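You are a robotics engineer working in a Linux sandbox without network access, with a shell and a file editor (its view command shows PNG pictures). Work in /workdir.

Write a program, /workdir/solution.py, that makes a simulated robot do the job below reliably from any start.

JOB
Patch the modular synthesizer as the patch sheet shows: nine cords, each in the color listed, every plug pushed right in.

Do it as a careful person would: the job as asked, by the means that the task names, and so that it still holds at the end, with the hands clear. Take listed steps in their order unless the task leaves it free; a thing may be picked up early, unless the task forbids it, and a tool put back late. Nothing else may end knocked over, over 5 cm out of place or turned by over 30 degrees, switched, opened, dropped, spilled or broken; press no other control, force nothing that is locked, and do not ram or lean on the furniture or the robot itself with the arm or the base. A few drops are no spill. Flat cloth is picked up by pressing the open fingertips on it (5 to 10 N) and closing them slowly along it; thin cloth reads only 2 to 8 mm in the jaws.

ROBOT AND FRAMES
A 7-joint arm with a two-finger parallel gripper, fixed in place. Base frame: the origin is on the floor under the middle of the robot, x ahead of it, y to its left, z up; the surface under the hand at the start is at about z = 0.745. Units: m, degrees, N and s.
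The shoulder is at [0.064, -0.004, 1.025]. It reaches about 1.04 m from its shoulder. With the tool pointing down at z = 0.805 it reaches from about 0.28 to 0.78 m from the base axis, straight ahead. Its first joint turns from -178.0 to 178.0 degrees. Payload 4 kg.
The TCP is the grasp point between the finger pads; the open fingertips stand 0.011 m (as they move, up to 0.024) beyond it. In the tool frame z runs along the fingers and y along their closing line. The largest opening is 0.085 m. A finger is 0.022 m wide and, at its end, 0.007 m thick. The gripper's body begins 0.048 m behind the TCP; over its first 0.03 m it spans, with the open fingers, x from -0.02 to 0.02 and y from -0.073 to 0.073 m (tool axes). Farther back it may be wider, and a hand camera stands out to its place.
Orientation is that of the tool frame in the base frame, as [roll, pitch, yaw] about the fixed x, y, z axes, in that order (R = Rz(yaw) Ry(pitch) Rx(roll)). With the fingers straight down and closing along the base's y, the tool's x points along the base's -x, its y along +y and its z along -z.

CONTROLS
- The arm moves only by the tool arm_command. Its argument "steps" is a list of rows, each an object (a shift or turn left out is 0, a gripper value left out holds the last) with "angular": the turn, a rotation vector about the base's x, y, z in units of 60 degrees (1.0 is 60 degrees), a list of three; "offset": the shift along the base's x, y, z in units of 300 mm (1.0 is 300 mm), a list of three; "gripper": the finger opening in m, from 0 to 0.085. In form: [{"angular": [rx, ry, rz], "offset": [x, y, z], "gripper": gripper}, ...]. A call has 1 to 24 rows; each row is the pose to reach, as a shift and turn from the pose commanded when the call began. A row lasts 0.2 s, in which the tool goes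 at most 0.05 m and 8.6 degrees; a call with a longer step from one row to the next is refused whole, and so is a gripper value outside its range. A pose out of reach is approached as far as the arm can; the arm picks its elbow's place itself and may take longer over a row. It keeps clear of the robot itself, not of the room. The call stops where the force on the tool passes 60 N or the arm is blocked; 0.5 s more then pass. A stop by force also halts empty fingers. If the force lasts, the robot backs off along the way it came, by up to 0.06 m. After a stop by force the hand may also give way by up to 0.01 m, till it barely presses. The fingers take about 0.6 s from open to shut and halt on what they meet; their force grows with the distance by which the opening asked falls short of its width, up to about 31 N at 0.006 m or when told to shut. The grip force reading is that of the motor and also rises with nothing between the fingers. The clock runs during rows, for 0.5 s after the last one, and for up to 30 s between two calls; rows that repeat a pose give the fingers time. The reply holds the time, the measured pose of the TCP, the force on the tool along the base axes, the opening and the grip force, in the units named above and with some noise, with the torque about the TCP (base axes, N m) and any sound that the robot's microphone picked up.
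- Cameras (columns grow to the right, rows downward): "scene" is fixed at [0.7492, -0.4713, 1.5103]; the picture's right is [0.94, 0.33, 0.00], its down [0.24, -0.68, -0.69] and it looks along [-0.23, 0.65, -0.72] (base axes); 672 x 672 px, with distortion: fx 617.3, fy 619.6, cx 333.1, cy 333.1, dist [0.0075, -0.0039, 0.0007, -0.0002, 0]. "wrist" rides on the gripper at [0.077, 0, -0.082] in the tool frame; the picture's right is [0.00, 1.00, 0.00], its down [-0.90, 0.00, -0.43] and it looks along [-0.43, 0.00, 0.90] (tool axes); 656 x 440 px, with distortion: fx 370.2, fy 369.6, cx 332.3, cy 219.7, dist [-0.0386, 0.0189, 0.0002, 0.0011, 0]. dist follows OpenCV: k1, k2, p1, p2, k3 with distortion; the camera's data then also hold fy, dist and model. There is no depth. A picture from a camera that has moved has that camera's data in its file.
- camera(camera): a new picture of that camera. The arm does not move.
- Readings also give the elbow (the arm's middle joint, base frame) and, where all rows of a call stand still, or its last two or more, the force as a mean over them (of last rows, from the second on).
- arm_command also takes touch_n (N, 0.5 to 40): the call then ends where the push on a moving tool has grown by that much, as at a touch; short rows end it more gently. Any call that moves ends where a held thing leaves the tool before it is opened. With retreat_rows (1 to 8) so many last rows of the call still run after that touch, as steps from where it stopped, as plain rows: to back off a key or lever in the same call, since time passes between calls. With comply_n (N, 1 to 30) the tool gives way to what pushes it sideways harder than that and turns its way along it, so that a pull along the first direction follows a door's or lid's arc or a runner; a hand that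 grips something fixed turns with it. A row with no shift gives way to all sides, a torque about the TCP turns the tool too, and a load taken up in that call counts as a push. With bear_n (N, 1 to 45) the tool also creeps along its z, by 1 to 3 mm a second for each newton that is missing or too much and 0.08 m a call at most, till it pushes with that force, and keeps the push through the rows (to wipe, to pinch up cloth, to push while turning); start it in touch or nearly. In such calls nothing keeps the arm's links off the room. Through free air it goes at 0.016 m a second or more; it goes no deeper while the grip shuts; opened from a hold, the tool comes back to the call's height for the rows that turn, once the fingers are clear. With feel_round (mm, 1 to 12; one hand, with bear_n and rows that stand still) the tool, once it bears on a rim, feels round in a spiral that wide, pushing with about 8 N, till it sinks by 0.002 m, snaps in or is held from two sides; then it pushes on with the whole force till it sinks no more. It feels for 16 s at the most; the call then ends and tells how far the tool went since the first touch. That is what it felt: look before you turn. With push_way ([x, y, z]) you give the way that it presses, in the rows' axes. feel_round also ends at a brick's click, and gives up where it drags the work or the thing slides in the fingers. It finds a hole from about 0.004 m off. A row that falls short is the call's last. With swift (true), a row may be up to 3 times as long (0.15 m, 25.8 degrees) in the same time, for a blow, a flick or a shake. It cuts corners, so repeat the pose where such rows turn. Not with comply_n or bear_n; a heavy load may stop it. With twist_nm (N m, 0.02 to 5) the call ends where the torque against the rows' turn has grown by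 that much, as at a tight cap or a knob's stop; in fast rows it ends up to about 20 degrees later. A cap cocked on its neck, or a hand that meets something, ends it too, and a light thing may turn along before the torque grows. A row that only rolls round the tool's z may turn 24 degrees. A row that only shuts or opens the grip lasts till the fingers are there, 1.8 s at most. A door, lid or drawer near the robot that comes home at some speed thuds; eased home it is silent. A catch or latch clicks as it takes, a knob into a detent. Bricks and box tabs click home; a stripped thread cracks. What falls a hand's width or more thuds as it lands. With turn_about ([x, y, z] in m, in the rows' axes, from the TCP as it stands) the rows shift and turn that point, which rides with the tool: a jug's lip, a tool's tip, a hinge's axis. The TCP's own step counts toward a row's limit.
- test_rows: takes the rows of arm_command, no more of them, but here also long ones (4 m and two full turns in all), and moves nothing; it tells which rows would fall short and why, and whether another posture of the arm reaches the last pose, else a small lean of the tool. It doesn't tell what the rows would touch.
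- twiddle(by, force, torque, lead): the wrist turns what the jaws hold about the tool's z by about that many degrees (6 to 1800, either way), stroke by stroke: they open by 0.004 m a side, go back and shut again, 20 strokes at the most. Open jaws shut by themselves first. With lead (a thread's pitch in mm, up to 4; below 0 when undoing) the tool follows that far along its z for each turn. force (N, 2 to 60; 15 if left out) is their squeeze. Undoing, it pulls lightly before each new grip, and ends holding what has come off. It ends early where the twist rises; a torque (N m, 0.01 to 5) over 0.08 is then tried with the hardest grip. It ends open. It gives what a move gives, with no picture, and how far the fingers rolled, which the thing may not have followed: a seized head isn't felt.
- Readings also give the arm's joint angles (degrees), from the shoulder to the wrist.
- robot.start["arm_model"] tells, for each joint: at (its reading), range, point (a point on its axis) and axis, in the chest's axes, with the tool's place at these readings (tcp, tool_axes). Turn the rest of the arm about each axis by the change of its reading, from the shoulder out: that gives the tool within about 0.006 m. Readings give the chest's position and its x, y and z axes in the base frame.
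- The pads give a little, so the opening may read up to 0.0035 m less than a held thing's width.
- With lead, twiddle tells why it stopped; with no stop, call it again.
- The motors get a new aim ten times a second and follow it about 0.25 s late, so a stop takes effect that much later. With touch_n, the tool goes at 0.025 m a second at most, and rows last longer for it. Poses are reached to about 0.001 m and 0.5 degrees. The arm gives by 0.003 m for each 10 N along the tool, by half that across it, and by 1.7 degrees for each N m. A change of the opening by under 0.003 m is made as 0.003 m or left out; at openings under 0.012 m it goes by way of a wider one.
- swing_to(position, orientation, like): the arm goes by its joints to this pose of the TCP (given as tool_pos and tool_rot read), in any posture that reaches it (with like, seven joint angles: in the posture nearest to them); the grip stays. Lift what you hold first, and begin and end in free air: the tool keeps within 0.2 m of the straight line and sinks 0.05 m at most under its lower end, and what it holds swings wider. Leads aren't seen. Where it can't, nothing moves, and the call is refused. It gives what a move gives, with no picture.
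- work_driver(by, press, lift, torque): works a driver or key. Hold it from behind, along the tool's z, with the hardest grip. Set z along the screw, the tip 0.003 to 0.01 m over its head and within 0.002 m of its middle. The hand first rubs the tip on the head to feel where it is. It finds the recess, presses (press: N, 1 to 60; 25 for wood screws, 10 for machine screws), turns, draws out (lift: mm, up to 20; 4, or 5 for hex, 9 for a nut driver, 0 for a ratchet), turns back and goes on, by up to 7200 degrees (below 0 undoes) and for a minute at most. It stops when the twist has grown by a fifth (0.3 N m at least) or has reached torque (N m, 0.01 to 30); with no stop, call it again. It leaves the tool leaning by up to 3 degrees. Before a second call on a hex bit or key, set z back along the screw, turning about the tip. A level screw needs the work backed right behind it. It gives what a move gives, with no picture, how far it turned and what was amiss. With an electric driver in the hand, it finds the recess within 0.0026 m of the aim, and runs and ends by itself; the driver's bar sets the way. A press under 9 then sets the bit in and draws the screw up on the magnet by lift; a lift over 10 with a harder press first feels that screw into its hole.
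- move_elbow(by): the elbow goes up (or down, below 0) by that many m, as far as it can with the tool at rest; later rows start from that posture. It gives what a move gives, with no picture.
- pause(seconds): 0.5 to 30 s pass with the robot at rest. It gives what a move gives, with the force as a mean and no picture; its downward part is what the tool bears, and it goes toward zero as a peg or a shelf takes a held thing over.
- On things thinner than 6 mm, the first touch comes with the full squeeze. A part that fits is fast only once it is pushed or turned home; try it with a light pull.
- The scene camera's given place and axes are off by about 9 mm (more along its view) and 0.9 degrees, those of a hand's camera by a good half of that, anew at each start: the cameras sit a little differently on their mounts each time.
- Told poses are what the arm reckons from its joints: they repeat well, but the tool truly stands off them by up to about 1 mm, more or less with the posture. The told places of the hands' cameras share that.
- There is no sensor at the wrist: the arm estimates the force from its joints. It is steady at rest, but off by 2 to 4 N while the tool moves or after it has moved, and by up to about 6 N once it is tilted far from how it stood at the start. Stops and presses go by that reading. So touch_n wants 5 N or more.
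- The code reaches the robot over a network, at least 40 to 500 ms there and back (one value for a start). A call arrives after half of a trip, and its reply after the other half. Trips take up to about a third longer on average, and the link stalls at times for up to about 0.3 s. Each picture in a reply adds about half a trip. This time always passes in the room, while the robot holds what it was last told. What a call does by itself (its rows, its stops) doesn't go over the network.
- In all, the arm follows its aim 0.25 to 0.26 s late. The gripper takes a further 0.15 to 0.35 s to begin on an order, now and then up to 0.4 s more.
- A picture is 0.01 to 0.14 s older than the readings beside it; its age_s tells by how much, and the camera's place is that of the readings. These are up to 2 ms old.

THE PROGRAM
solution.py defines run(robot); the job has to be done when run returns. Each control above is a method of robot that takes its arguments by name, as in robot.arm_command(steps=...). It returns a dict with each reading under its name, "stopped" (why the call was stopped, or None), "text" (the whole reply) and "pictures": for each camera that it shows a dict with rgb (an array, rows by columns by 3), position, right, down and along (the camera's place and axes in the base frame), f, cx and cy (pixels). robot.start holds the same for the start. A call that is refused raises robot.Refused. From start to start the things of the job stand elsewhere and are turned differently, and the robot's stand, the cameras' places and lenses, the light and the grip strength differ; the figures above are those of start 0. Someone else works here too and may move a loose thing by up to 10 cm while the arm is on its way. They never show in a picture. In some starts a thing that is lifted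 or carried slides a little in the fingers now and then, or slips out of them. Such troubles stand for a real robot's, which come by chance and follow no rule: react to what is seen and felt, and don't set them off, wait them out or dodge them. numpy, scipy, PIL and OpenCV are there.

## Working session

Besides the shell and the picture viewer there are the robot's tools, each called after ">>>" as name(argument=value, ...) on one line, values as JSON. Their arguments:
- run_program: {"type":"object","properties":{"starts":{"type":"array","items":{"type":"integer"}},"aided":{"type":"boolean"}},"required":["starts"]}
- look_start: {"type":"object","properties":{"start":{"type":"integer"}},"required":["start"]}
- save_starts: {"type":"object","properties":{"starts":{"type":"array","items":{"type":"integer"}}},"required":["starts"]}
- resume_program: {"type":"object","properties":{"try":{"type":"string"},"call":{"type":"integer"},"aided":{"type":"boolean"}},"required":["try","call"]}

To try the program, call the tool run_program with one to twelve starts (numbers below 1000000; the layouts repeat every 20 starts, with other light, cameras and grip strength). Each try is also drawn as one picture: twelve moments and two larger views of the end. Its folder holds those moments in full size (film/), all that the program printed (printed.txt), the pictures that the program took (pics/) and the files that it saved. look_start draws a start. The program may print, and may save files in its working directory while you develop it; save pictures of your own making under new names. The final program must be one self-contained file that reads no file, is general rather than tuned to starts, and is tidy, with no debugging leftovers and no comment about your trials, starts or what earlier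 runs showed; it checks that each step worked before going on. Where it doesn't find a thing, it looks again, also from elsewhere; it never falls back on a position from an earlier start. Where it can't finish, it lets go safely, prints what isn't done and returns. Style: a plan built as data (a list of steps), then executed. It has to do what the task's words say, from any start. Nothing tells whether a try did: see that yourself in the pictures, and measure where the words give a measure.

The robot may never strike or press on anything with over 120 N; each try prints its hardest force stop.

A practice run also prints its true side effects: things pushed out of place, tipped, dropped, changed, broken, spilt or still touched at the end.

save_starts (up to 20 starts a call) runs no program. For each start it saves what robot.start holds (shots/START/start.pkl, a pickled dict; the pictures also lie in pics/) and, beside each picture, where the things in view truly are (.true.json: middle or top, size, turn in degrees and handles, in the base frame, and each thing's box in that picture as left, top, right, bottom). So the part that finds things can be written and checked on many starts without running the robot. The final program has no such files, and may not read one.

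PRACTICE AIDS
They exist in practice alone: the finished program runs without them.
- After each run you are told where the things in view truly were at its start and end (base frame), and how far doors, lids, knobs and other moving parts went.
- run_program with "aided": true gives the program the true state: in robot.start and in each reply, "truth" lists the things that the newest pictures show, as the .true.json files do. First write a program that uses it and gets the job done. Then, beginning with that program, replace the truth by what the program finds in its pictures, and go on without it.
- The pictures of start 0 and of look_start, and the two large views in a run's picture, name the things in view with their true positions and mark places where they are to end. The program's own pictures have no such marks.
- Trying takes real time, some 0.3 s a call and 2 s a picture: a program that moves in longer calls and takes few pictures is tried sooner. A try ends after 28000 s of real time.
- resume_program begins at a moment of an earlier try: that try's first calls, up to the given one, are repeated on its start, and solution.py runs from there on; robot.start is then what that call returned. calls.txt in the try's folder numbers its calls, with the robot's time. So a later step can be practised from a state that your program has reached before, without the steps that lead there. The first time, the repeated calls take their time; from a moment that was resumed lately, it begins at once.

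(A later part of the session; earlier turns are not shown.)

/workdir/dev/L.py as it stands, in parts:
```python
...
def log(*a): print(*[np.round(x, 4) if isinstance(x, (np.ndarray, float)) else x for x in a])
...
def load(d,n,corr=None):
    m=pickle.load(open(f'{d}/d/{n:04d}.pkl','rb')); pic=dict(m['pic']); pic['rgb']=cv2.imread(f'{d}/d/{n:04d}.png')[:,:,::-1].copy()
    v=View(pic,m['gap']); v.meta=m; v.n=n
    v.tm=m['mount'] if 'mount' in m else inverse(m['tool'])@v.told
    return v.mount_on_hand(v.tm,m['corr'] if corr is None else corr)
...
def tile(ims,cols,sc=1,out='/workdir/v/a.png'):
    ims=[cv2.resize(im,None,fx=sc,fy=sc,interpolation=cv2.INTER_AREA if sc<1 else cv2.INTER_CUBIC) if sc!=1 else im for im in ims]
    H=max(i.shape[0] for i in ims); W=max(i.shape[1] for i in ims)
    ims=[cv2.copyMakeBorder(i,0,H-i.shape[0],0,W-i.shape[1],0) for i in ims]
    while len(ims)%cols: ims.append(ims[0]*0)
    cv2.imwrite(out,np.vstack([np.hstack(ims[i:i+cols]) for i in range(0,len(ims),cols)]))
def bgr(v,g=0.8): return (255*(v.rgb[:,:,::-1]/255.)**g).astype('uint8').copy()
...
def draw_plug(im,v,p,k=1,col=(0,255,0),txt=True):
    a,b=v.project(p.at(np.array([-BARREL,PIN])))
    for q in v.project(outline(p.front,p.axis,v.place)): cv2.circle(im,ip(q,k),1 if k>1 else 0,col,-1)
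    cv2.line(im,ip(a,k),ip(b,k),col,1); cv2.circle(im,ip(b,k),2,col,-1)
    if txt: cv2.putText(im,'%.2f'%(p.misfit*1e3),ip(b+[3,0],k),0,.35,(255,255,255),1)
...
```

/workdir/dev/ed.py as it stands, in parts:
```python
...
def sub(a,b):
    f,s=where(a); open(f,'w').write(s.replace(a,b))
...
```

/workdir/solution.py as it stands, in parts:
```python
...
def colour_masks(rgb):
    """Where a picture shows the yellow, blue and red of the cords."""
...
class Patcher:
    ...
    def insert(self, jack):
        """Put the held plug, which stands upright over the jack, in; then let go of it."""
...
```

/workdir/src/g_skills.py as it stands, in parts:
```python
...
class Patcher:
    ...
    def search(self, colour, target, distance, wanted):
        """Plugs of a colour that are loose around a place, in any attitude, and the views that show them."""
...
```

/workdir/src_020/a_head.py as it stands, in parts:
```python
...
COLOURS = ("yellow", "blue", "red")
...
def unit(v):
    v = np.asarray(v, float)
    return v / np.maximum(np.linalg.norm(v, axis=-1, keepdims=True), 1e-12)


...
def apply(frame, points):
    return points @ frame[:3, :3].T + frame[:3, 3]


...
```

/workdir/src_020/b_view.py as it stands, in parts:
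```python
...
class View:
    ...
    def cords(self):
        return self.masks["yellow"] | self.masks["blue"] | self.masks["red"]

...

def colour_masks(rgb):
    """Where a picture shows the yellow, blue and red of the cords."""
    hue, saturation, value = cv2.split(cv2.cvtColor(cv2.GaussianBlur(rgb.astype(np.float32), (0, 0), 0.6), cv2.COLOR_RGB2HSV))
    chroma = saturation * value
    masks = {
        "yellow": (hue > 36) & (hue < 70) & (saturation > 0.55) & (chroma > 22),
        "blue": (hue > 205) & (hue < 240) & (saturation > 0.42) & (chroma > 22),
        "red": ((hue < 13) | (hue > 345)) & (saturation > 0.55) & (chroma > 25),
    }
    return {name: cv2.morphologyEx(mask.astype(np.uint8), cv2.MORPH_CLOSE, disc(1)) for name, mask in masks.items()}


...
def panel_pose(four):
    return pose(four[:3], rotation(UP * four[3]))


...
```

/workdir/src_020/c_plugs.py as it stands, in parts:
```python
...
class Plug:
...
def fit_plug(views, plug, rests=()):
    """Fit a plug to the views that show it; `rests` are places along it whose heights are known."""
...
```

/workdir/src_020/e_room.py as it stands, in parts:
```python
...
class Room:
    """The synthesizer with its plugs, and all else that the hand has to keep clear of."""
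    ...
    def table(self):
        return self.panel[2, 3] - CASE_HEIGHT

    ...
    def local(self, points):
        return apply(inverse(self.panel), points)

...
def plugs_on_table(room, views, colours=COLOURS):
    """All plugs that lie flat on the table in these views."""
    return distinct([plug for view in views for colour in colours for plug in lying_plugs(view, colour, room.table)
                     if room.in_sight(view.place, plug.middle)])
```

View /workdir/v/a.png

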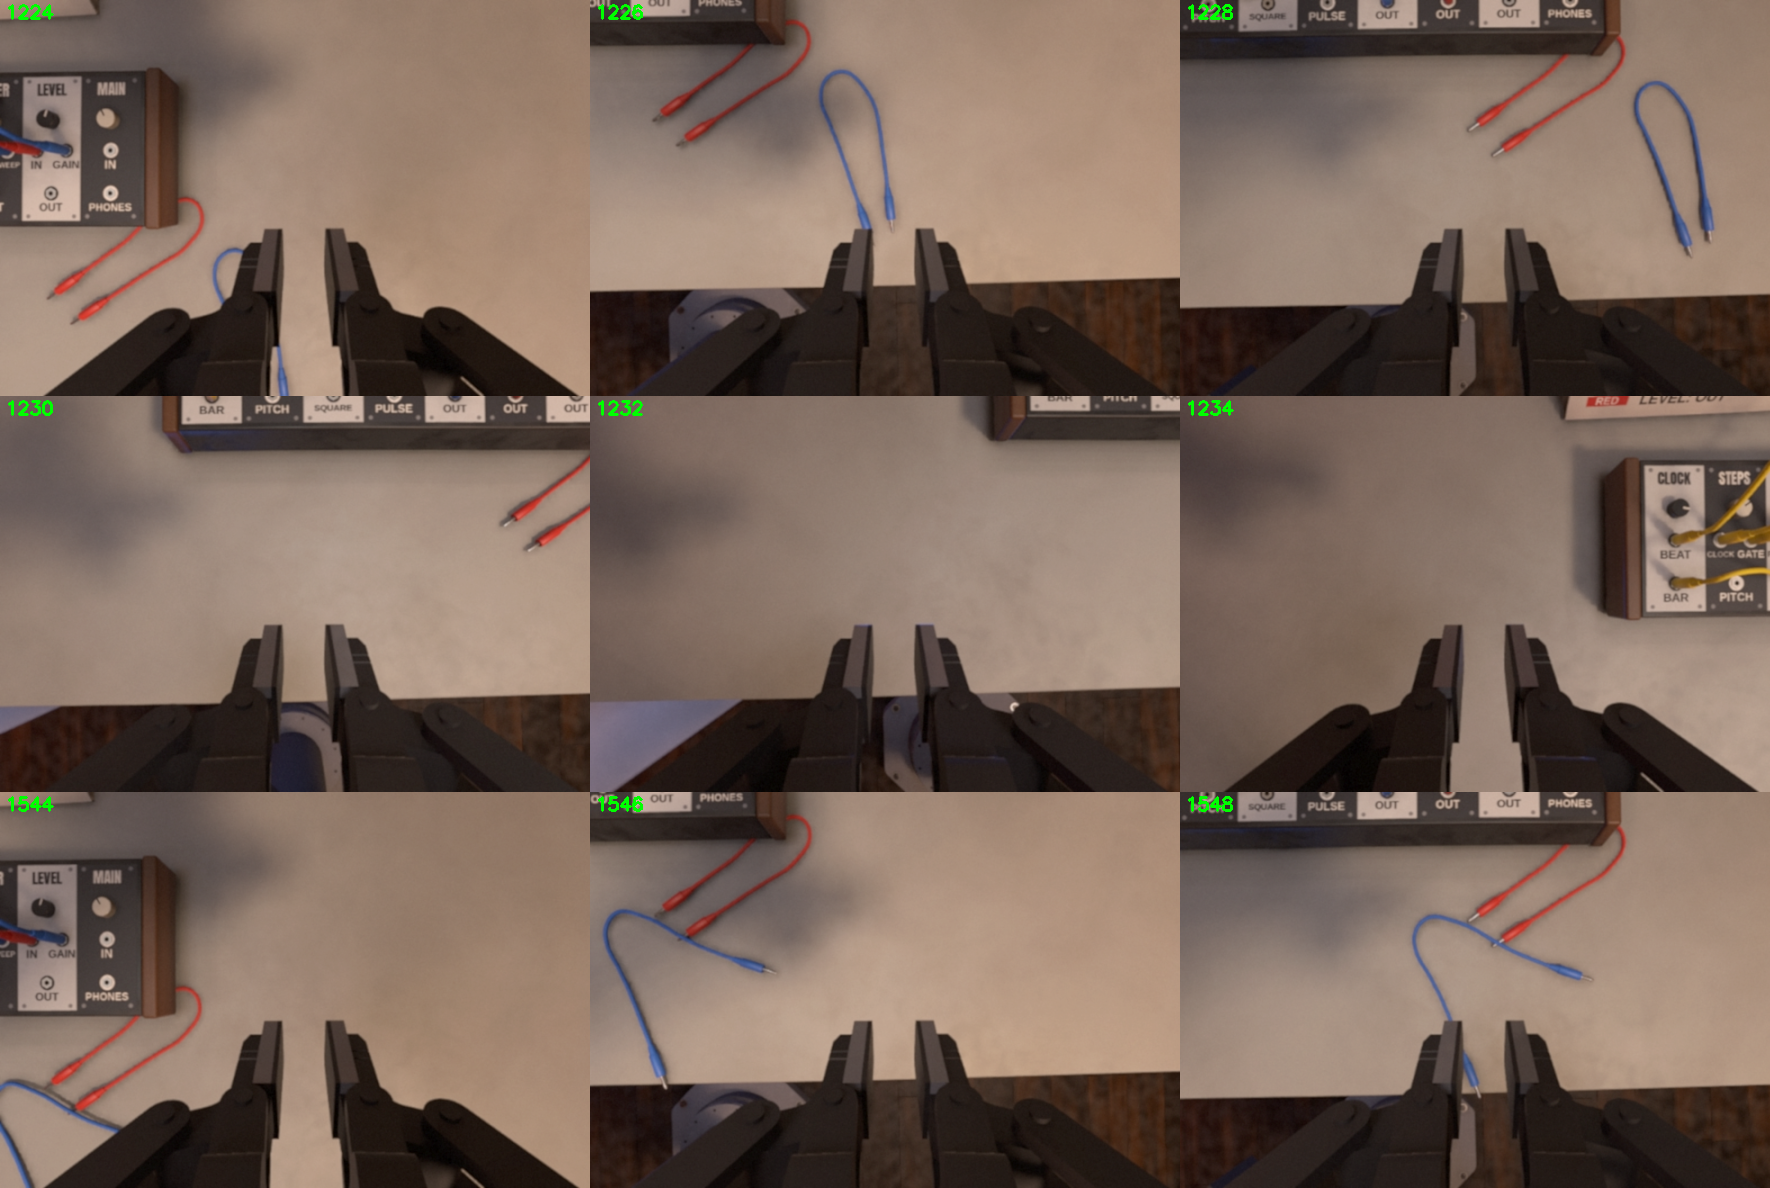

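```bash
cd /workdir/dev; cat L.py; cat > t70.py <<'E'
import sys; sys.path.insert(0,'/workdir')
import solution as S, cv2, numpy as np
ims=[]
for n in (1226,1228,1546,1548):
    rgb=cv2.imread(f'/workdir/runs/020_start87/d/{n:04d}.png')[:,:,::-1].copy()
    m=S.colour_masks(rgb)
    o=rgb.copy(); o[m['blue']>0]=(0,255,255); o[m['red']>0]=(255,0,255)
    print(n,np.median(rgb[:260].reshape(-1,3),0))
    ims.append(np.vstack([rgb[:330],o[:330]]))
cv2.imwrite('/workdir/v/a.png',np.vstack([np.hstack(ims[:2]),np.hstack(ims[2:])])[:,:,::-1])
E
python t70.py
```

```text
import sys,glob,pickle,json,os,time
import numpy as np, cv2
src=''.join(open(f).read() for f in sorted(glob.glob('/workdir/src/*.py')))
exec(compile(src,'all','exec'),globals())
np.set_printoptions(precision=4,suppress=True,linewidth=200)
def log(*a): print(*[np.round(x, 4) if isinstance(x, (np.ndarray, float)) else x for x in a])
def rundir(r,s=None): return glob.glob(f'/workdir/runs/{int(r):03d}_start{"*" if s is None else s}')[0]
def load(d,n,corr=None):
    m=pickle.load(open(f'{d}/d/{n:04d}.pkl','rb')); pic=dict(m['pic']); pic['rgb']=cv2.imread(f'{d}/d/{n:04d}.png')[:,:,::-1].copy()
    v=View(pic,m['gap']); v.meta=m; v.n=n
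    v.tm=m['mount'] if 'mount' in m else inverse(m['tool'])@v.told
    return v.mount_on_hand(v.tm,m['corr'] if corr is None else corr)
def views(d,corr=None): return [load(d,int(os.path.basename(f)[:4]),corr) for f in sorted(glob.glob(f'{d}/d/*.pkl'))]
def tile(ims,cols,sc=1,out='/workdir/v/a.png'):
    ims=[cv2.resize(im,None,fx=sc,fy=sc,interpolation=cv2.INTER_AREA if sc<1 else cv2.INTER_CUBIC) if sc!=1 else im for im in ims]
    H=max(i.shape[0] for i in ims); W=max(i.shape[1] for i in ims)
    ims=[cv2.copyMakeBorder(i,0,H-i.shape[0],0,W-i.shape[1],0) for i in ims]
    while len(ims)%cols: ims.append(ims[0]*0)
    cv2.imwrite(out,np.vstack([np.hstack(ims[i:i+cols]) for i in range(0,len(ims),cols)]))
def bgr(v,g=0.8): return (255*(v.rgb[:,:,::-1]/255.)**g).astype('uint8').copy()
def ip(p,k=1): return tuple(int(round(float(x))) for x in np.clip((np.asarray(p)+0.5)*k-0.5,-5000,5000))
def draw_plug(im,v,p,k=1,col=(0,255,0),txt=True):
    a,b=v.project(p.at(np.array([-BARREL,PIN])))
    for q in v.project(outline(p.front,p.axis,v.place)): cv2.circle(im,ip(q,k),1 if k>1 else 0,col,-1)
    cv2.line(im,ip(a,k),ip(b,k),col,1); cv2.circle(im,ip(b,k),2,col,-1)
    if txt: cv2.putText(im,'%.2f'%(p.misfit*1e3),ip(b+[3,0],k),0,.35,(255,255,255),1)
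def truth(s):
    out=[]
    for f in glob.glob(f'/workdir/shots/{s%20}/pics/*.true.json'):
        out+=json.load(open(f))["things"]
    return out
def zoom(v,centre,half,k,plugs=(),colour=None,g=0.8):
    x,y=np.round(v.project(centre)).astype(int); hx,hy=half if isinstance(half,tuple) else (half,half); x=int(np.clip(x,hx,v.rgb.shape[1]-hx)); y=int(np.clip(y,hy,v.rgb.shape[0]-hy))
    im=cv2.resize(bgr(v,g)[y-hy:y+hy,x-hx:x+hx],None,fx=k,fy=k,interpolation=cv2.INTER_CUBIC); o=np.array([x-hx,y-hy])
    if colour:
        f=cv2.resize(v.field(colour)[y-hy:y+hy,x-hx:x+hx],None,fx=k,fy=k,interpolation=cv2.INTER_LINEAR)
        cs,_=cv2.findContours((f>0).astype('uint8'),cv2.RETR_LIST,cv2.CHAIN_APPROX_NONE); cv2.drawContours(im,cs,-1,(255,255,0),1)
    for p in plugs:
        for q in v.project(outline(p.front,p.axis,v.place)): cv2.circle(im,ip(q-o,k),2,(0,255,0),-1)
        cv2.circle(im,ip(v.project(p.at(PIN))-o,k),3,(0,255,255),1)
    cv2.putText(im,str(getattr(v,'n','')),(3,14),0,.5,(255,255,255),1)
    zoom.o=o
    return im
def show_map(M,cords=(),crop=None):
    im=np.where(M.seen[...,None],90,30)*np.ones(3); im=im.astype('uint8')
    for c,col in zip(COLOURS,((0,220,220),(255,120,30),(40,40,255))): im[M.depth[c]>0]=col
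    for k in cords:
        M.draw(im,k.path,(255,255,255) if k.other is not None else (255,0,255),1); M.draw(im,k.plug.at(np.array([-BARREL,PIN])),(0,255,0),1)
    im=im[::-1].copy()
    for k in cords:
        x,y=M.cells(k.plug.at(PIN)); cv2.putText(im,'%d'%k.covered,(int(x),im.shape[0]-int(y)),0,.4,(255,255,255),1)
    return im

import re
class FakeArm:
    def __init__(s,start): s.kinematics=Kinematics(pickle.load(open(f'/workdir/shots/{start%20}/start.pkl','rb')))
def state(run,start,n):
    """Patcher as it was after call n (joints, pose, plugged, held)"""
    d=rundir(run,start); text=open(d+'/log.txt').read(); i=re.search(rf'^    #{n} ',text,re.M).end(); j=text.index('\n',i); before=text[:j]
    nums=lambda s: np.array([float(x) for x in s.split()])
    p=Patcher.__new__(Patcher); p.arm=FakeArm(start); p.failed=[]; p.loose=[]; p.dropped=None
    p.room=Room(panel_pose(nums(re.findall(r'calibrated \[([^\]]*)\]',before)[-1])))
    col={j:c for c,*js in PATCH_SHEET for j in js}
    for k,jack in re.findall(r'^(RESULT|UNPLUG) (\w+: \w+)',before,re.M):
        if k=='RESULT': p.room.plugged[jack]=col[jack]
        else: p.room.plugged.pop(jack,None)
    p.arm.joints=np.radians(nums(re.findall(r'F \[[^\]]*\] [\d.]+ \[([^\]]*)\]',before)[-1]))
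    pl,tu,_,_=p.arm.kinematics.forward(p.arm.joints[None]); p.arm.aim=p.arm.pose=pose(pl[0],tu[0])
    h=re.findall(r'held \[([^\]]*)\] \[([^\]]*)\]',before)
    if h: p.held=Plug('red',nums(h[-1][0])*[1,0,1],unit(nums(h[-1][1])*[1,0,1]))
    p.pilot=Pilot(p.arm,p.room); p.d=d
    return p
class SimArm(FakeArm):
    gap=0.016
    def set(s,q): s.joints=q; s.aim=s.pose=s.kinematics.poses(q[None])[0]
    def follow(s,rows,grip=None,**k):
        (q,),(m,),_,_=s.kinematics.track(s.joints,[rows]); s.hist.append('r%d'%len(rows) if m>-1 else 'FAIL')
        if m>-1: s.set(q); s.aim=s.pose=rows[-1]
        return m>-1
    def move(s,*poses,**k): return s.follow(path_through([s.aim,*poses]))
    def swing(s,goal,q): s.hist.append('S' if norm(goal[:3,3]-s.aim[:3,3])>0.35 or np.abs(q-s.joints)[:6].max()>0.72 else 's'); s.set(q); return True
    def look(s): s.hist.append('L'); return True
    def reaches(s,r): return True
def simulated(p,start):
    a=SimArm(start); a.hist=[]; a.set(p.arm.joints); p.arm=a; p.pilot=Pilot(a,p.room); return p
1226 [150. 121. 102.]
1228 [128. 105.  91.]
1546 [152. 121. 102.]
1548 [138. 113.  99.]
```

View /workdir/v/a.png

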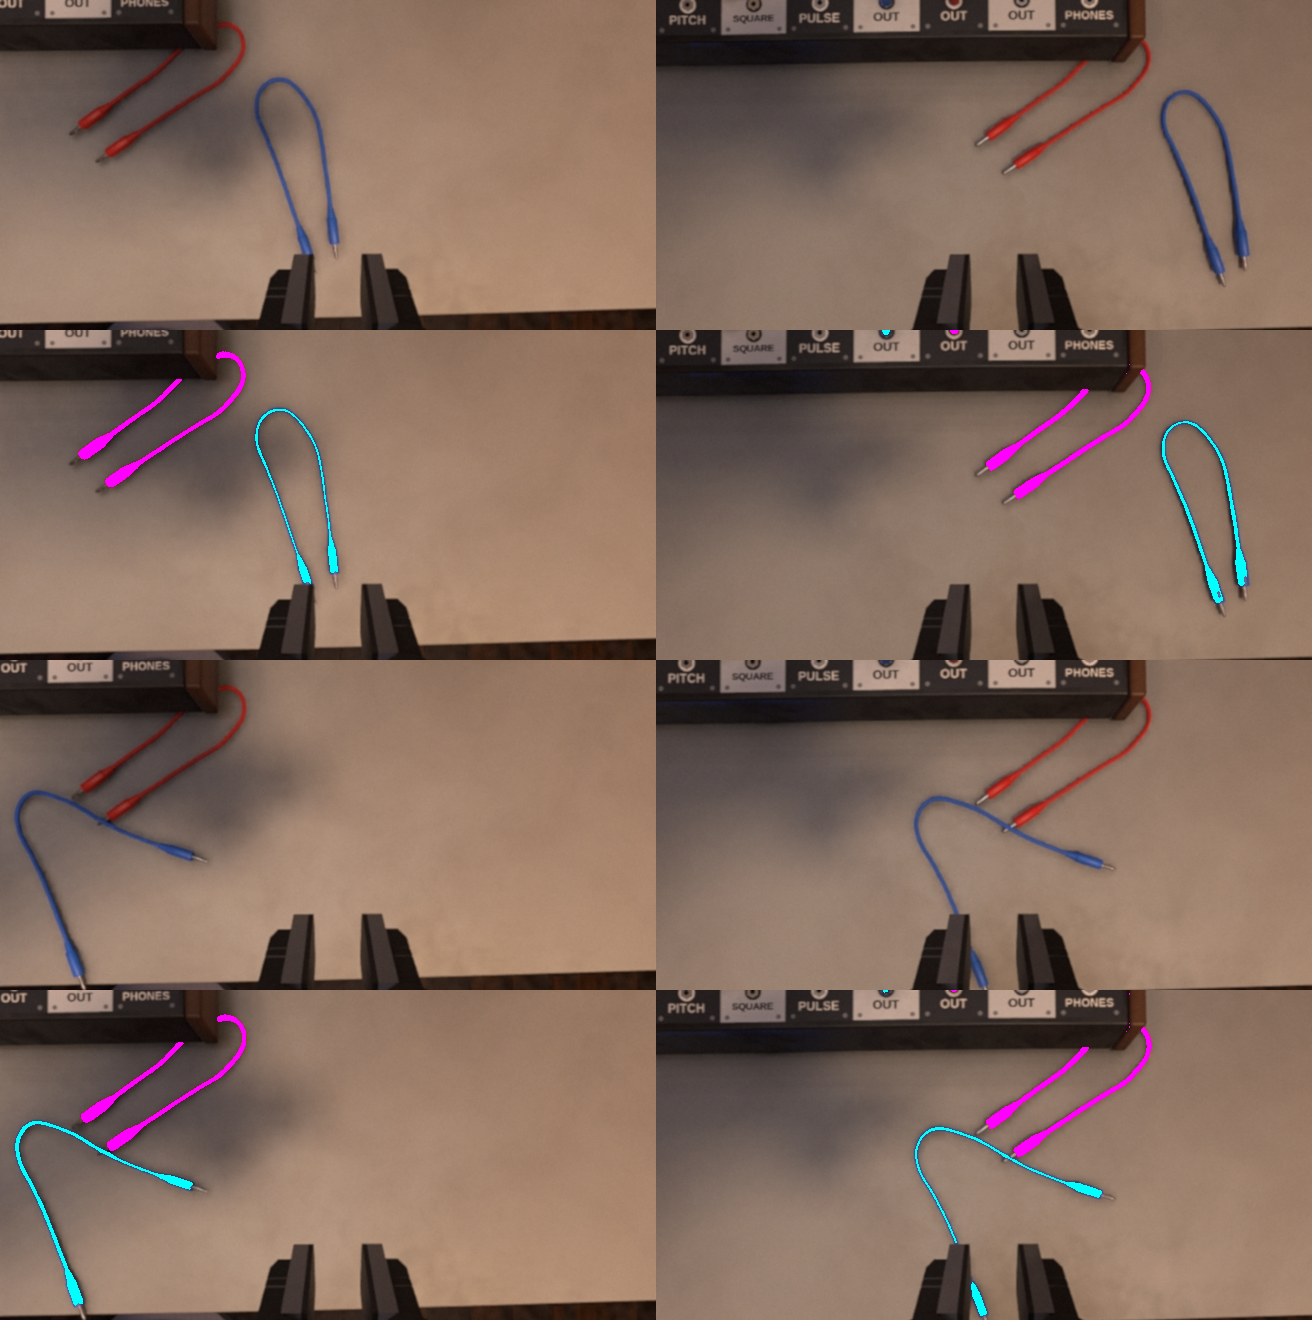

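```bash
cd /workdir/dev; cat > t71.py <<'E'
from L import *
import re
# survey views of first survey in each run: cast, and widths of plugs by colour
rows=[]
for d in sorted(glob.glob('/workdir/runs/01[789]_start*')+glob.glob('/workdir/runs/020_start*')):
    if not os.path.exists(d+'/log.txt'): continue
    text=open(d+'/log.txt').read()
    m=re.search(r'^survey \[([^\]]*)\]',text,re.M)
    if not m: continue
    ns=[int(x) for x in m.group(1).split(',')]
    rgb=np.concatenate([cv2.imread(f'{d}/d/{n:04d}.png')[:250,:,::-1].reshape(-1,3) for n in ns])
    med=np.median(rgb,0)
    mis={c:[] for c in COLOURS}; col=None
    for l in text.split('\n'):
        if l.startswith('STEP'): col=l.split()[3]
        if l.startswith('  take'): mis[col].append(float(re.search(r'misfit ([\d.]+)',l).group(1)))
    print(os.path.basename(d),med,(med/med[1]).round(2),[round(float(np.median(v)),2) if v else None for v in mis.values()])
E
python t71.py
```

```text
017_start20 [150. 136. 124.] [1.1  1.   0.91] [0.25, 0.34, 0.23]
017_start22 [144. 126. 113.] [1.14 1.   0.9 ] [0.27, 0.32, 0.26]
017_start24 [139. 130. 119.] [1.07 1.   0.92] [0.31, 0.29, 0.26]
017_start25 [120. 116. 104.] [1.03 1.   0.9 ] [0.24, 0.23, 0.25]
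017_start27 [147. 132. 122.] [1.11 1.   0.92] [0.28, 0.28, 0.26]
017_start32 [105.  97.  90.] [1.08 1.   0.93] [0.29, 0.27, 0.23]
018_start41 [120. 108. 103.] [1.11 1.   0.95] [0.25, 0.27, 0.24]
018_start46 [138. 133. 125.] [1.04 1.   0.94] [0.25, 0.24, 0.26]
018_start48 [131. 113. 102.] [1.16 1.   0.9 ] [0.36, 0.38, 0.22]
018_start49 [145. 128. 110.] [1.13 1.   0.86] [0.28, 0.34, 0.23]
018_start50 [124. 118. 115.] [1.05 1.   0.97] [0.3, 0.26, 0.26]
018_start51 [136. 127. 116.] [1.07 1.   0.91] [0.24, 0.27, 0.26]
018_start53 [112.  98.  92.] [1.14 1.   0.94] [0.36, 0.34, 0.22]
018_start55 [108. 108.  98.] [1.   1.   0.91] [0.29, 0.25, 0.29]
018_start56 [129. 119. 113.] [1.08 1.   0.95] [0.24, 0.26, 0.29]
018_start57 [111. 102.  93.] [1.09 1.   0.91] [0.27, 0.34, 0.29]
018_start58 [112. 102.  93.] [1.1  1.   0.91] [0.24, 0.3, 0.23]
018_start59 [137. 129. 119.] [1.06 1.   0.92] [0.29, 0.24, 0.26]
019_start60 [120. 103.  92.] [1.17 1.   0.89] [0.35, 0.36, 0.23]
019_start61 [128. 125. 120.] [1.02 1.   0.96] [0.28, 0.25, 0.26]
019_start62 [136. 125. 117.] [1.09 1.   0.94] [0.26, 0.27, 0.41]
019_start63 [128. 117. 107.] [1.09 1.   0.91] [0.25, 0.3, 0.24]
019_start64 [133. 125. 118.] [1.06 1.   0.94] [0.27, 0.26, 0.25]
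019_start65 [118. 106.  97.] [1.11 1.   0.92] [0.25, 0.33, 0.22]
019_start67 [135. 122. 112.] [1.11 1.   0.92] [0.24, 0.27, 0.25]
019_start72 [137. 124. 112.] [1.1 1.  0.9] [0.27, 0.33, 0.27]
019_start73 [146. 128. 117.] [1.14 1.   0.91] [0.29, 0.35, 0.22]
019_start74 [122. 108.  98.] [1.13 1.   0.91] [0.29, 0.3, 0.23]
019_start76 [124. 112.  98.] [1.11 1.   0.88] [0.28, 0.34, 0.23]
019_start77 [117. 108. 104.] [1.08 1.   0.96] [0.27, 0.24, 0.25]
020_start81 [143. 127. 120.] [1.13 1.   0.94] [0.25, 0.27, 0.24]
020_start82 [128. 114.  99.] [1.12 1.   0.87] [0.3, 0.34, 0.24]
020_start84 [147. 124. 113.] [1.19 1.   0.91] [0.36, 0.36, 0.25]
020_start86 [119. 104.  94.] [1.14 1.   0.9 ] [0.29, 0.28, 0.26]
020_start87 [125. 102.  87.] [1.23 1.   0.85] [0.55, 0.53, 0.3]
020_start88 [128. 116. 100.] [1.1  1.   0.86] [0.29, 0.32, 0.25]
020_start92 [112.  98.  83.] [1.14 1.   0.85] [0.31, 0.36, 0.24]
020_start93 [126. 107.  96.] [1.18 1.   0.9 ] [0.33, 0.37, 0.25]
020_start96 [125. 114. 112.] [1.1  1.   0.98] [0.28, 0.27, 0.23]
020_start97 [136. 128. 125.] [1.06 1.   0.98] [0.25, 0.29, 0.28]
```

```bash
cd /workdir/dev; cat > t72.py <<'E'
from L import *
import re
import L
old=L.colour_masks
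def balanced(target):
    def f(rgb):
        px=rgb[::4,::4].reshape(-1,3).astype(np.float32)
        px=px[px.min(1)>0.5*px.max(1)]
        px=px[px[:,1]>0.6*np.percentile(px[:,1],75)]
        tint=np.median(px/px[:,1:2],0)
        return old(rgb*(np.array(target,np.float32)/tint))
    return f
variants={'old':old,'1.06':balanced([1.06,1,0.94]),'1.03':balanced([1.03,1,0.94]),'1.00':balanced([1,1,1])}
nums=lambda s: np.array([float(x) for x in s.split()])
for name in sys.argv[1:]:
    d='/workdir/runs/'+name
    text=open(d+'/log.txt').read()
    room=Room(panel_pose(nums(re.findall(r'calibrated \[([^\]]*)\]',text)[-1])))
    cases=[];col=None
    for l in text.split('\n'):
        if l.startswith('STEP'): col=l.split()[3]
        if l.startswith('  free fit'): ns=eval(re.search(r'\[[^\]]*\]',l).group(0))
        if l.startswith('  take'):
            a,b=re.findall(r'\[([^\]]*)\]',l)[:2]; cases.append((col,ns,Plug(col,apply(room.panel,nums(a)/1e3),unit(room.panel[:3,:3]@nums(b)))))
    sv=[int(x) for x in re.search(r'^survey \[([^\]]*)\]',text,re.M).group(1).split(',')]
    out=[]
    for k,f in variants.items():
        L.colour_masks=f
        mis={c:[] for c in COLOURS}
        for col,ns,p in cases:
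            if ns: mis[col].append(fit_plug([load(d,n) for n in ns],p).misfit*1e3)
        ps=plugs_on_table(room,[load(d,n) for n in sv])
        out.append(f"{k}: {np.round([np.median(v) for v in mis.values()],2)} n={len(ps)} {np.round([np.median([p.misfit*1e3 for p in ps if p.colour==c] or [9]) for c in COLOURS],2)}")
    print(name,' | '.join(out),flush=True)
E
(python t72.py 020_start87 020_start84 020_start97 019_start61 018_start55 020_start82 > /tmp/o1 &  python t72.py 020_start93 019_start60 018_start50 020_start96 017_start25 020_start92 > /tmp/o2; wait); cat /tmp/o1 /tmp/o2
```

```text
020_start87 old: [0.55 0.52 0.29] n=16 [0.37 0.63 0.22] | 1.06: [0.25 0.27 0.25] n=18 [0.23 0.32 0.32] | 1.03: [0.25 0.24 0.25] n=18 [0.24 0.3  0.35] | 1.00: [0.26 0.19 0.27] n=18 [0.3  0.27 0.48]
020_start84 old: [0.31 0.36 0.23] n=18 [0.24 0.34 0.22] | 1.06: [0.23 0.3  0.22] n=18 [0.25 0.25 0.28] | 1.03: [0.22 0.28 0.23] n=18 [0.25 0.24 0.31] | 1.00: [0.24 0.24 0.26] n=18 [0.26 0.22 0.43]
020_start97 old: [0.23 0.27 0.28] n=18 [0.25 0.21 0.41] | 1.06: [0.23 0.32 0.27] n=18 [0.24 0.28 0.31] | 1.03: [0.24 0.31 0.27] n=18 [0.23 0.25 0.34] | 1.00: [0.24 0.24 0.31] n=18 [0.27 0.2  0.45]
019_start61 old: [0.28 0.21 0.24] n=18 [0.27 0.25 0.53] | 1.06: [0.26 0.23 0.22] n=18 [0.22 0.31 0.36] | 1.03: [0.27 0.21 0.22] n=18 [0.22 0.29 0.38] | 1.00: [0.27 0.22 0.26] n=16 [0.3  0.25 0.57]
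018_start55 old: [0.27 0.22 0.26] n=18 [0.26 0.24 0.37] | 1.06: [0.25 0.23 0.24] n=18 [0.22 0.28 0.35] | 1.03: [0.26 0.22 0.25] n=18 [0.23 0.26 0.39] | 1.00: [0.26 0.2  0.29] n=18 [0.32 0.21 0.46]
020_start82 old: [0.3  0.33 0.22] n=18 [0.27 0.42 0.2 ] | 1.06: [0.24 0.27 0.24] n=18 [0.23 0.24 0.24] | 1.03: [0.24 0.26 0.24] n=18 [0.21 0.21 0.26] | 1.00: [0.24 0.24 0.26] n=18 [0.25 0.19 0.33]
020_start93 old: [0.25 0.35 0.21] n=18 [0.22 0.31 0.19] | 1.06: [0.24 0.3  0.21] n=18 [0.24 0.22 0.23] | 1.03: [0.24 0.27 0.22] n=18 [0.22 0.22 0.24] | 1.00: [0.24 0.23 0.24] n=18 [0.22 0.18 0.32]
019_start60 old: [0.28 0.36 0.21] n=18 [0.25 0.35 0.22] | 1.06: [0.22 0.26 0.21] n=18 [0.23 0.24 0.23] | 1.03: [0.23 0.24 0.23] n=18 [0.25 0.24 0.24] | 1.00: [0.25 0.19 0.25] n=18 [0.28 0.2  0.36]
018_start50 old: [0.27 0.24 0.26] n=18 [0.25 0.23 0.31] | 1.06: [0.28 0.27 0.24] n=18 [0.23 0.27 0.29] | 1.03: [0.24 0.26 0.25] n=18 [0.26 0.23 0.31] | 1.00: [0.23 0.22 0.28] n=18 [0.32 0.2  0.4 ]
020_start96 old: [0.25 0.25 0.21] n=18 [0.22 0.2  0.24] | 1.06: [0.24 0.24 0.2 ] n=18 [0.21 0.22 0.24] | 1.03: [0.23 0.24 0.21] n=18 [0.22 0.21 0.25] | 1.00: [0.23 0.2  0.22] n=18 [0.25 0.19 0.31]
017_start25 old: [0.23 0.22 0.22] n=18 [0.22 0.23 0.3 ] | 1.06: [0.23 0.23 0.23] n=18 [0.21 0.2  0.29] | 1.03: [0.23 0.21 0.23] n=18 [0.22 0.2  0.31] | 1.00: [0.22 0.2  0.24] n=18 [0.26 0.24 0.39]
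020_start92 old: [0.3  0.36 0.21] n=18 [0.26 0.42 0.21] | 1.06: [0.25 0.22 0.23] n=19 [0.21 0.24 0.26] | 1.03: [0.27 0.21 0.24] n=19 [0.22 0.24 0.27] | 1.00: [0.26 0.19 0.28] n=18 [0.22 0.24 0.32]
```

```bash
cd /workdir/dev; cat > t73.py <<'E'
from L import *
import re
def tint_of(rgb):
    px=rgb[::4,::4].reshape(-1,3).astype(np.float32)+1
    px=px[px.min(1)>0.5*px.max(1)]
    px=px[px[:,1]>0.6*np.percentile(px[:,1],75)]
    return np.median(px/px[:,1:2],0)
for name in sys.argv[1:]:
    d='/workdir/runs/'+name
    fs=[f for f in sorted(glob.glob(d+'/d/*.png')) if not f.endswith('s.png')][::2]
    T=np.array([tint_of(cv2.imread(f)[:,:,::-1]) for f in fs])
    print(name,len(fs),'R',np.percentile(T[:,0],[0,5,50,95,100]).round(2),'B',np.percentile(T[:,2],[0,5,50,95,100]).round(2), os.path.basename(fs[T[:,0].argmax()]), os.path.basename(fs[T[:,0].argmin()]))
E
python t73.py 020_start87 020_start84 020_start97 019_start61 018_start55 020_start82 020_start92 020_start96
cat > t74.py <<'E'
from L import *
import re,L
old=L.colour_masks
def f(rgb):
    px=rgb[::4,::4].reshape(-1,3).astype(np.float32)
    px=px[px.min(1)>0.5*px.max(1)]
    px=px[px[:,1]>0.6*np.percentile(px[:,1],75)]
    tint=np.median(px/px[:,1:2],0)
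    return old(rgb*(np.array([1.06,1,.94],np.float32)/tint))
L.colour_masks=f
nums=lambda s: np.array([float(x) for x in s.split()])
d='/workdir/runs/020_start92'; text=open(d+'/log.txt').read()
room=Room(panel_pose(nums(re.findall(r'calibrated \[([^\]]*)\]',text)[-1])))
sv=[int(x) for x in re.search(r'^survey \[([^\]]*)\]',text,re.M).group(1).split(',')]
vs=[load(d,n) for n in sv]
ps=plugs_on_table(room,vs)
for p in ps: print(p.colour,room.local(p.middle)*1e3,p.misfit*1e3)
ims=[]
for v in vs:
    im=bgr(v)
    for p in ps: draw_plug(im,v,p)
    ims.append(im)
tile(ims,3)
E
python t74.py
```

```text
020_start87 238 R [1.17 1.19 1.2  1.25 1.25] B [0.82 0.84 0.87 0.88 0.91] 1018.png 1949.png
020_start84 156 R [1.12 1.13 1.15 1.19 1.2 ] B [0.86 0.89 0.92 0.94 0.96] 1080.png 0656.png
020_start97 121 R [1.01 1.02 1.04 1.07 1.1 ] B [0.94 0.97 1.   1.01 1.02] 0915.png 0205.png
019_start61 149 R [0.98 0.99 1.01 1.04 1.06] B [0.9  0.93 0.96 0.97 0.98] 0932.png 0007.png
018_start55 126 R [0.96 0.97 1.   1.02 1.03] B [0.86 0.89 0.92 0.94 0.96] 1041.png 0128.png
020_start82 119 R [1.07 1.08 1.1  1.13 1.16] B [0.81 0.84 0.87 0.89 0.9 ] 0563.png 0872.png
020_start92 127 R [1.11 1.12 1.14 1.16 1.16] B [0.81 0.82 0.85 0.88 0.88] 0173.png 0007.png
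020_start96 145 R [1.05 1.06 1.08 1.11 1.15] B [0.91 0.95 0.99 1.   1.01] 1187.png 0378.png
yellow [-262.3046 -218.6321  -46.3015] 0.20102011754234544
blue [ 285.7315 -169.0377  -46.301 ] 0.2028168197577085
yellow [ -73.4765 -163.345   -46.3005] 0.20712767718186878
blue [-310.241    26.1396  -46.3025] 0.209131983223504
yellow [-278.6658 -186.4848  -46.3015] 0.21055614744698098
yellow [ -75.965  -127.3656  -46.2991] 0.21848899053772264
yellow [333.4603  -5.704  -46.2993] 0.2300623874748554
blue [ -46.3315 -220.2967  -46.3041] 0.23154564778215217
blue [ 303.3893 -200.4334  -46.3015] 0.2360318708721835
blue [-295.3257   58.9729  -46.302 ] 0.24050658548131099
red [  80.6562 -182.6752  -46.2999] 0.24099181290054136
yellow [322.4946  28.7408 -46.2982] 0.25257565794925957
red [ 143.3243 -103.273   -46.3015] 0.25459110510513566
red [  90.8738 -217.2552  -46.3019] 0.25732391522783926
red [ 162.2673 -134.0002  -46.2988] 0.26292613643697643
blue [ -50.068  -256.2398  -46.3007] 0.2964933065069172
red [-299.7635  -68.7048  -46.302 ] 0.29834337932036137
red [-296.0368  -33.7189  -46.3014] 0.30209967892371525
blue [-179.3271 -366.2092  -46.301 ] 0.6022142823837172
```

View /workdir/v/a.png

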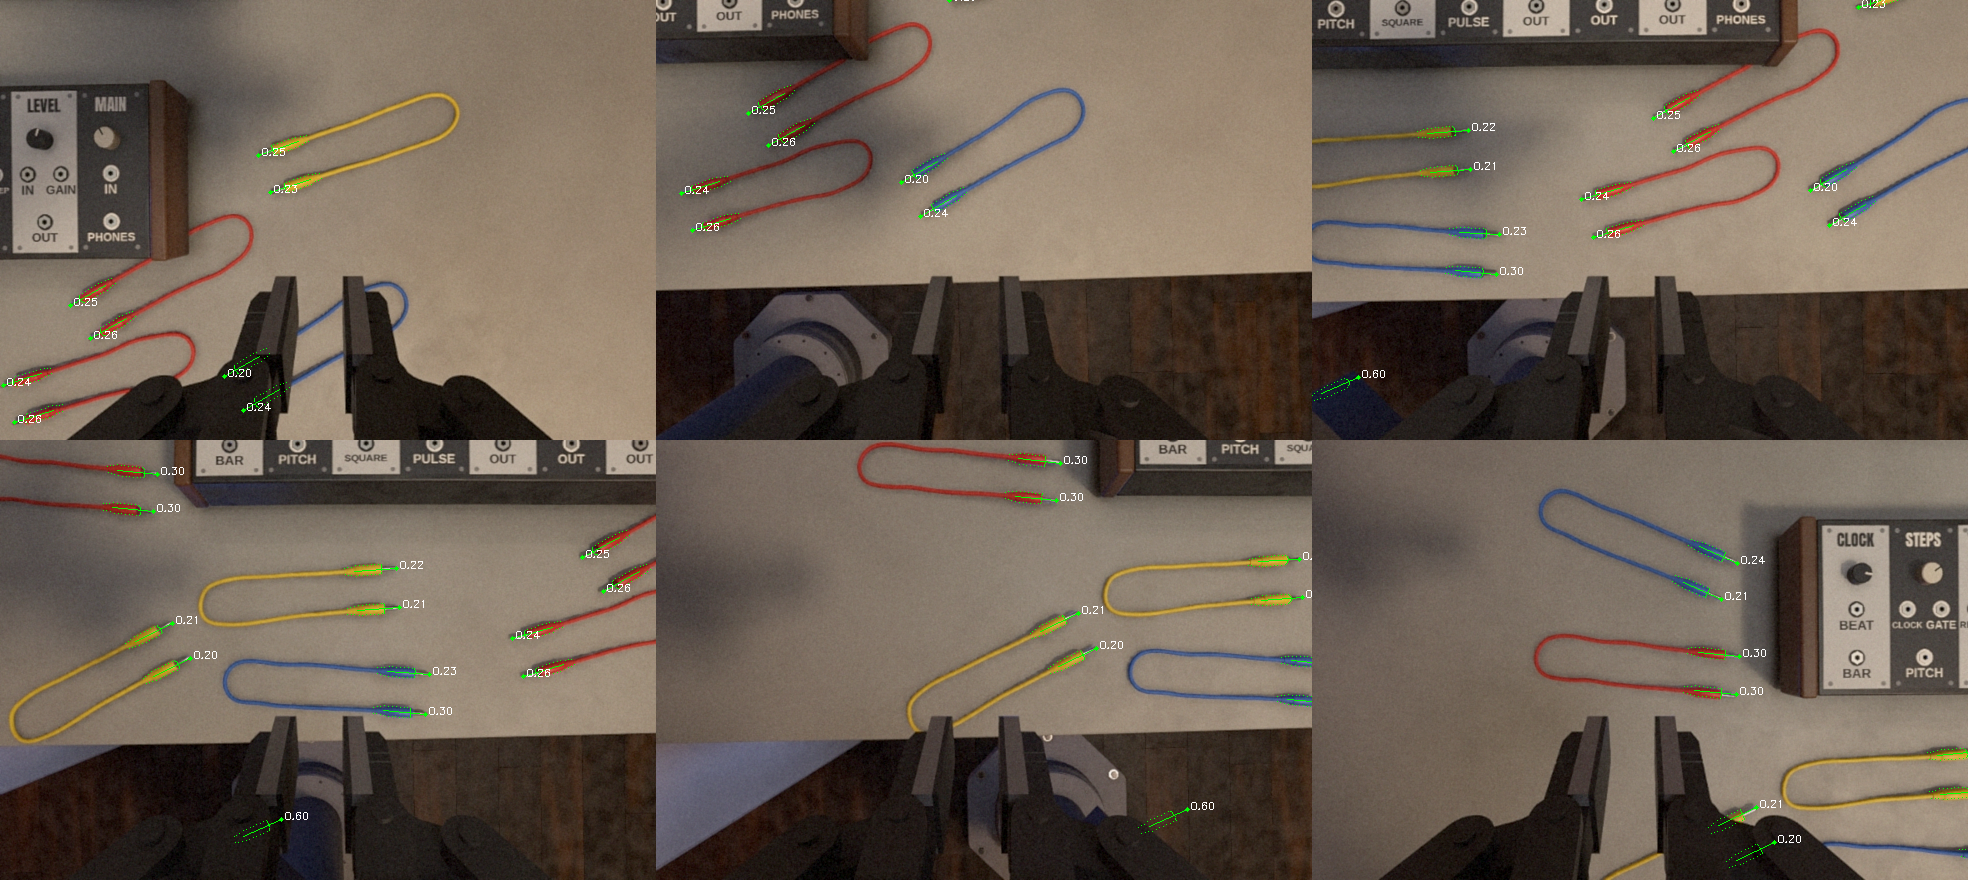

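```bash
cd /workdir/dev; cat ed.py; cat ctx.sh; cat > e1.py <<'E'
from ed import *
sub('''def colour_masks(rgb):
    """Where a picture shows the yellow, blue and red of the cords."""
    hue, saturation, value = cv2.split(cv2.cvtColor(cv2.GaussianBlur(rgb.astype(np.float32), (0, 0), 0.6), cv2.COLOR_RGB2HSV))
''','''def white_balanced(rgb):
    """A picture without its colour cast: most of what is bright in it has the warm grey of the table."""
    pixels = rgb[::4, ::4].reshape(-1, 3) + 1.0
    pixels = pixels[pixels.min(1) > 0.5 * pixels.max(1)]
    pixels = pixels[pixels[:, 1] > 0.6 * np.percentile(pixels[:, 1], 75)]
    return (rgb * ([1.06, 1.0, 0.94] / np.median(pixels / pixels[:, 1:2], 0))).astype(np.float32)


def colour_masks(rgb):
    """Where a picture shows the yellow, blue and red of the cords."""
    hue, saturation, value = cv2.split(cv2.cvtColor(cv2.GaussianBlur(white_balanced(rgb), (0, 0), 0.6), cv2.COLOR_RGB2HSV))
''')
E
python e1.py; ./ctx.sh 20 86 "gives way" | cut -c1-220 | tail -45
```

```text
import glob
def where(a):
    fs=[f for f in sorted(glob.glob('/workdir/src/*.py')) if a in open(f).read()]
    assert len(fs)==1,(a,fs); s=open(fs[0]).read(); assert s.count(a)==1,(a,s.count(a)); return fs[0],s
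def sub(a,b):
    f,s=where(a); open(f,'w').write(s.replace(a,b))
def cut(a,z,b):
    """replace from marker a up to (not including) marker z; z=None: to the end of the file"""
    f,s=where(a); i=s.index(a); j=len(s) if z is None else s.index(z,i+1); open(f,'w').write(s[:i]+b+s[j:])
#!/bin/bash
# ctx.sh run start "trouble text" [nth] : the log of that attempt without the motion lines
f=/workdir/runs/$(printf %03d $1)_start$2/log.txt
awk -v pat="$3" -v nth="${4:-1}" '/^STEP/{buf=""} {buf=buf $0 "\n"} /^TROUBLE/ && $0 ~ pat {n++; if(n==nth){printf "%s", buf; exit}}' $f | tr -s ' ' | grep -vE "${SKIP:-^ (#|push|panel moved)}" | cut -c1-${W:-220}
STEP put a yellow plug into STEPS: CLOCK 2
 swings 19.6947 3
 search [72, 74, 76] [-250. -236. -46.][ 1. 0.1 -0. ]0.23 [-357. -154. -41.][-0.6 -0.8 -0.1]0.35
 sure []
 bends [180. 180.]
 search [78, 80, 82] [-358. -154. -44.][-0.6 -0.7 -0.3]0.41
 sure []
 bends [180. 180.]
 free fit [84, 86] gaps [3. 3.2 8.9] tilt -13.8 misfit 0.39 spread 40
 free fit [84, 86, 88] gaps [2.8 3. 8.7] tilt -13.8 misfit 0.35 spread 40
 free fit [84, 86, 88, 90] gaps [1.5 2.2 8.9] tilt -16.1 misfit 0.35 spread 41
 take [-357. -155. -45.] [-0.56 -0.77 -0.31] misfit 0.39 near 0.32 68 1 [-0.31 -0.04 0.95] 0.0
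 held [-0.0131 -0. 0.0271] [-9.279e-01 2.000e-04 3.727e-01] 0.0091 30.4
 overhang True 0.0
 paths 72 ok 36 best margin 34.875
 path 0 0.0725 13.7826 16.4728
 hover overhang 0.001
TROUBLE the plug gives way in the fingers 
```

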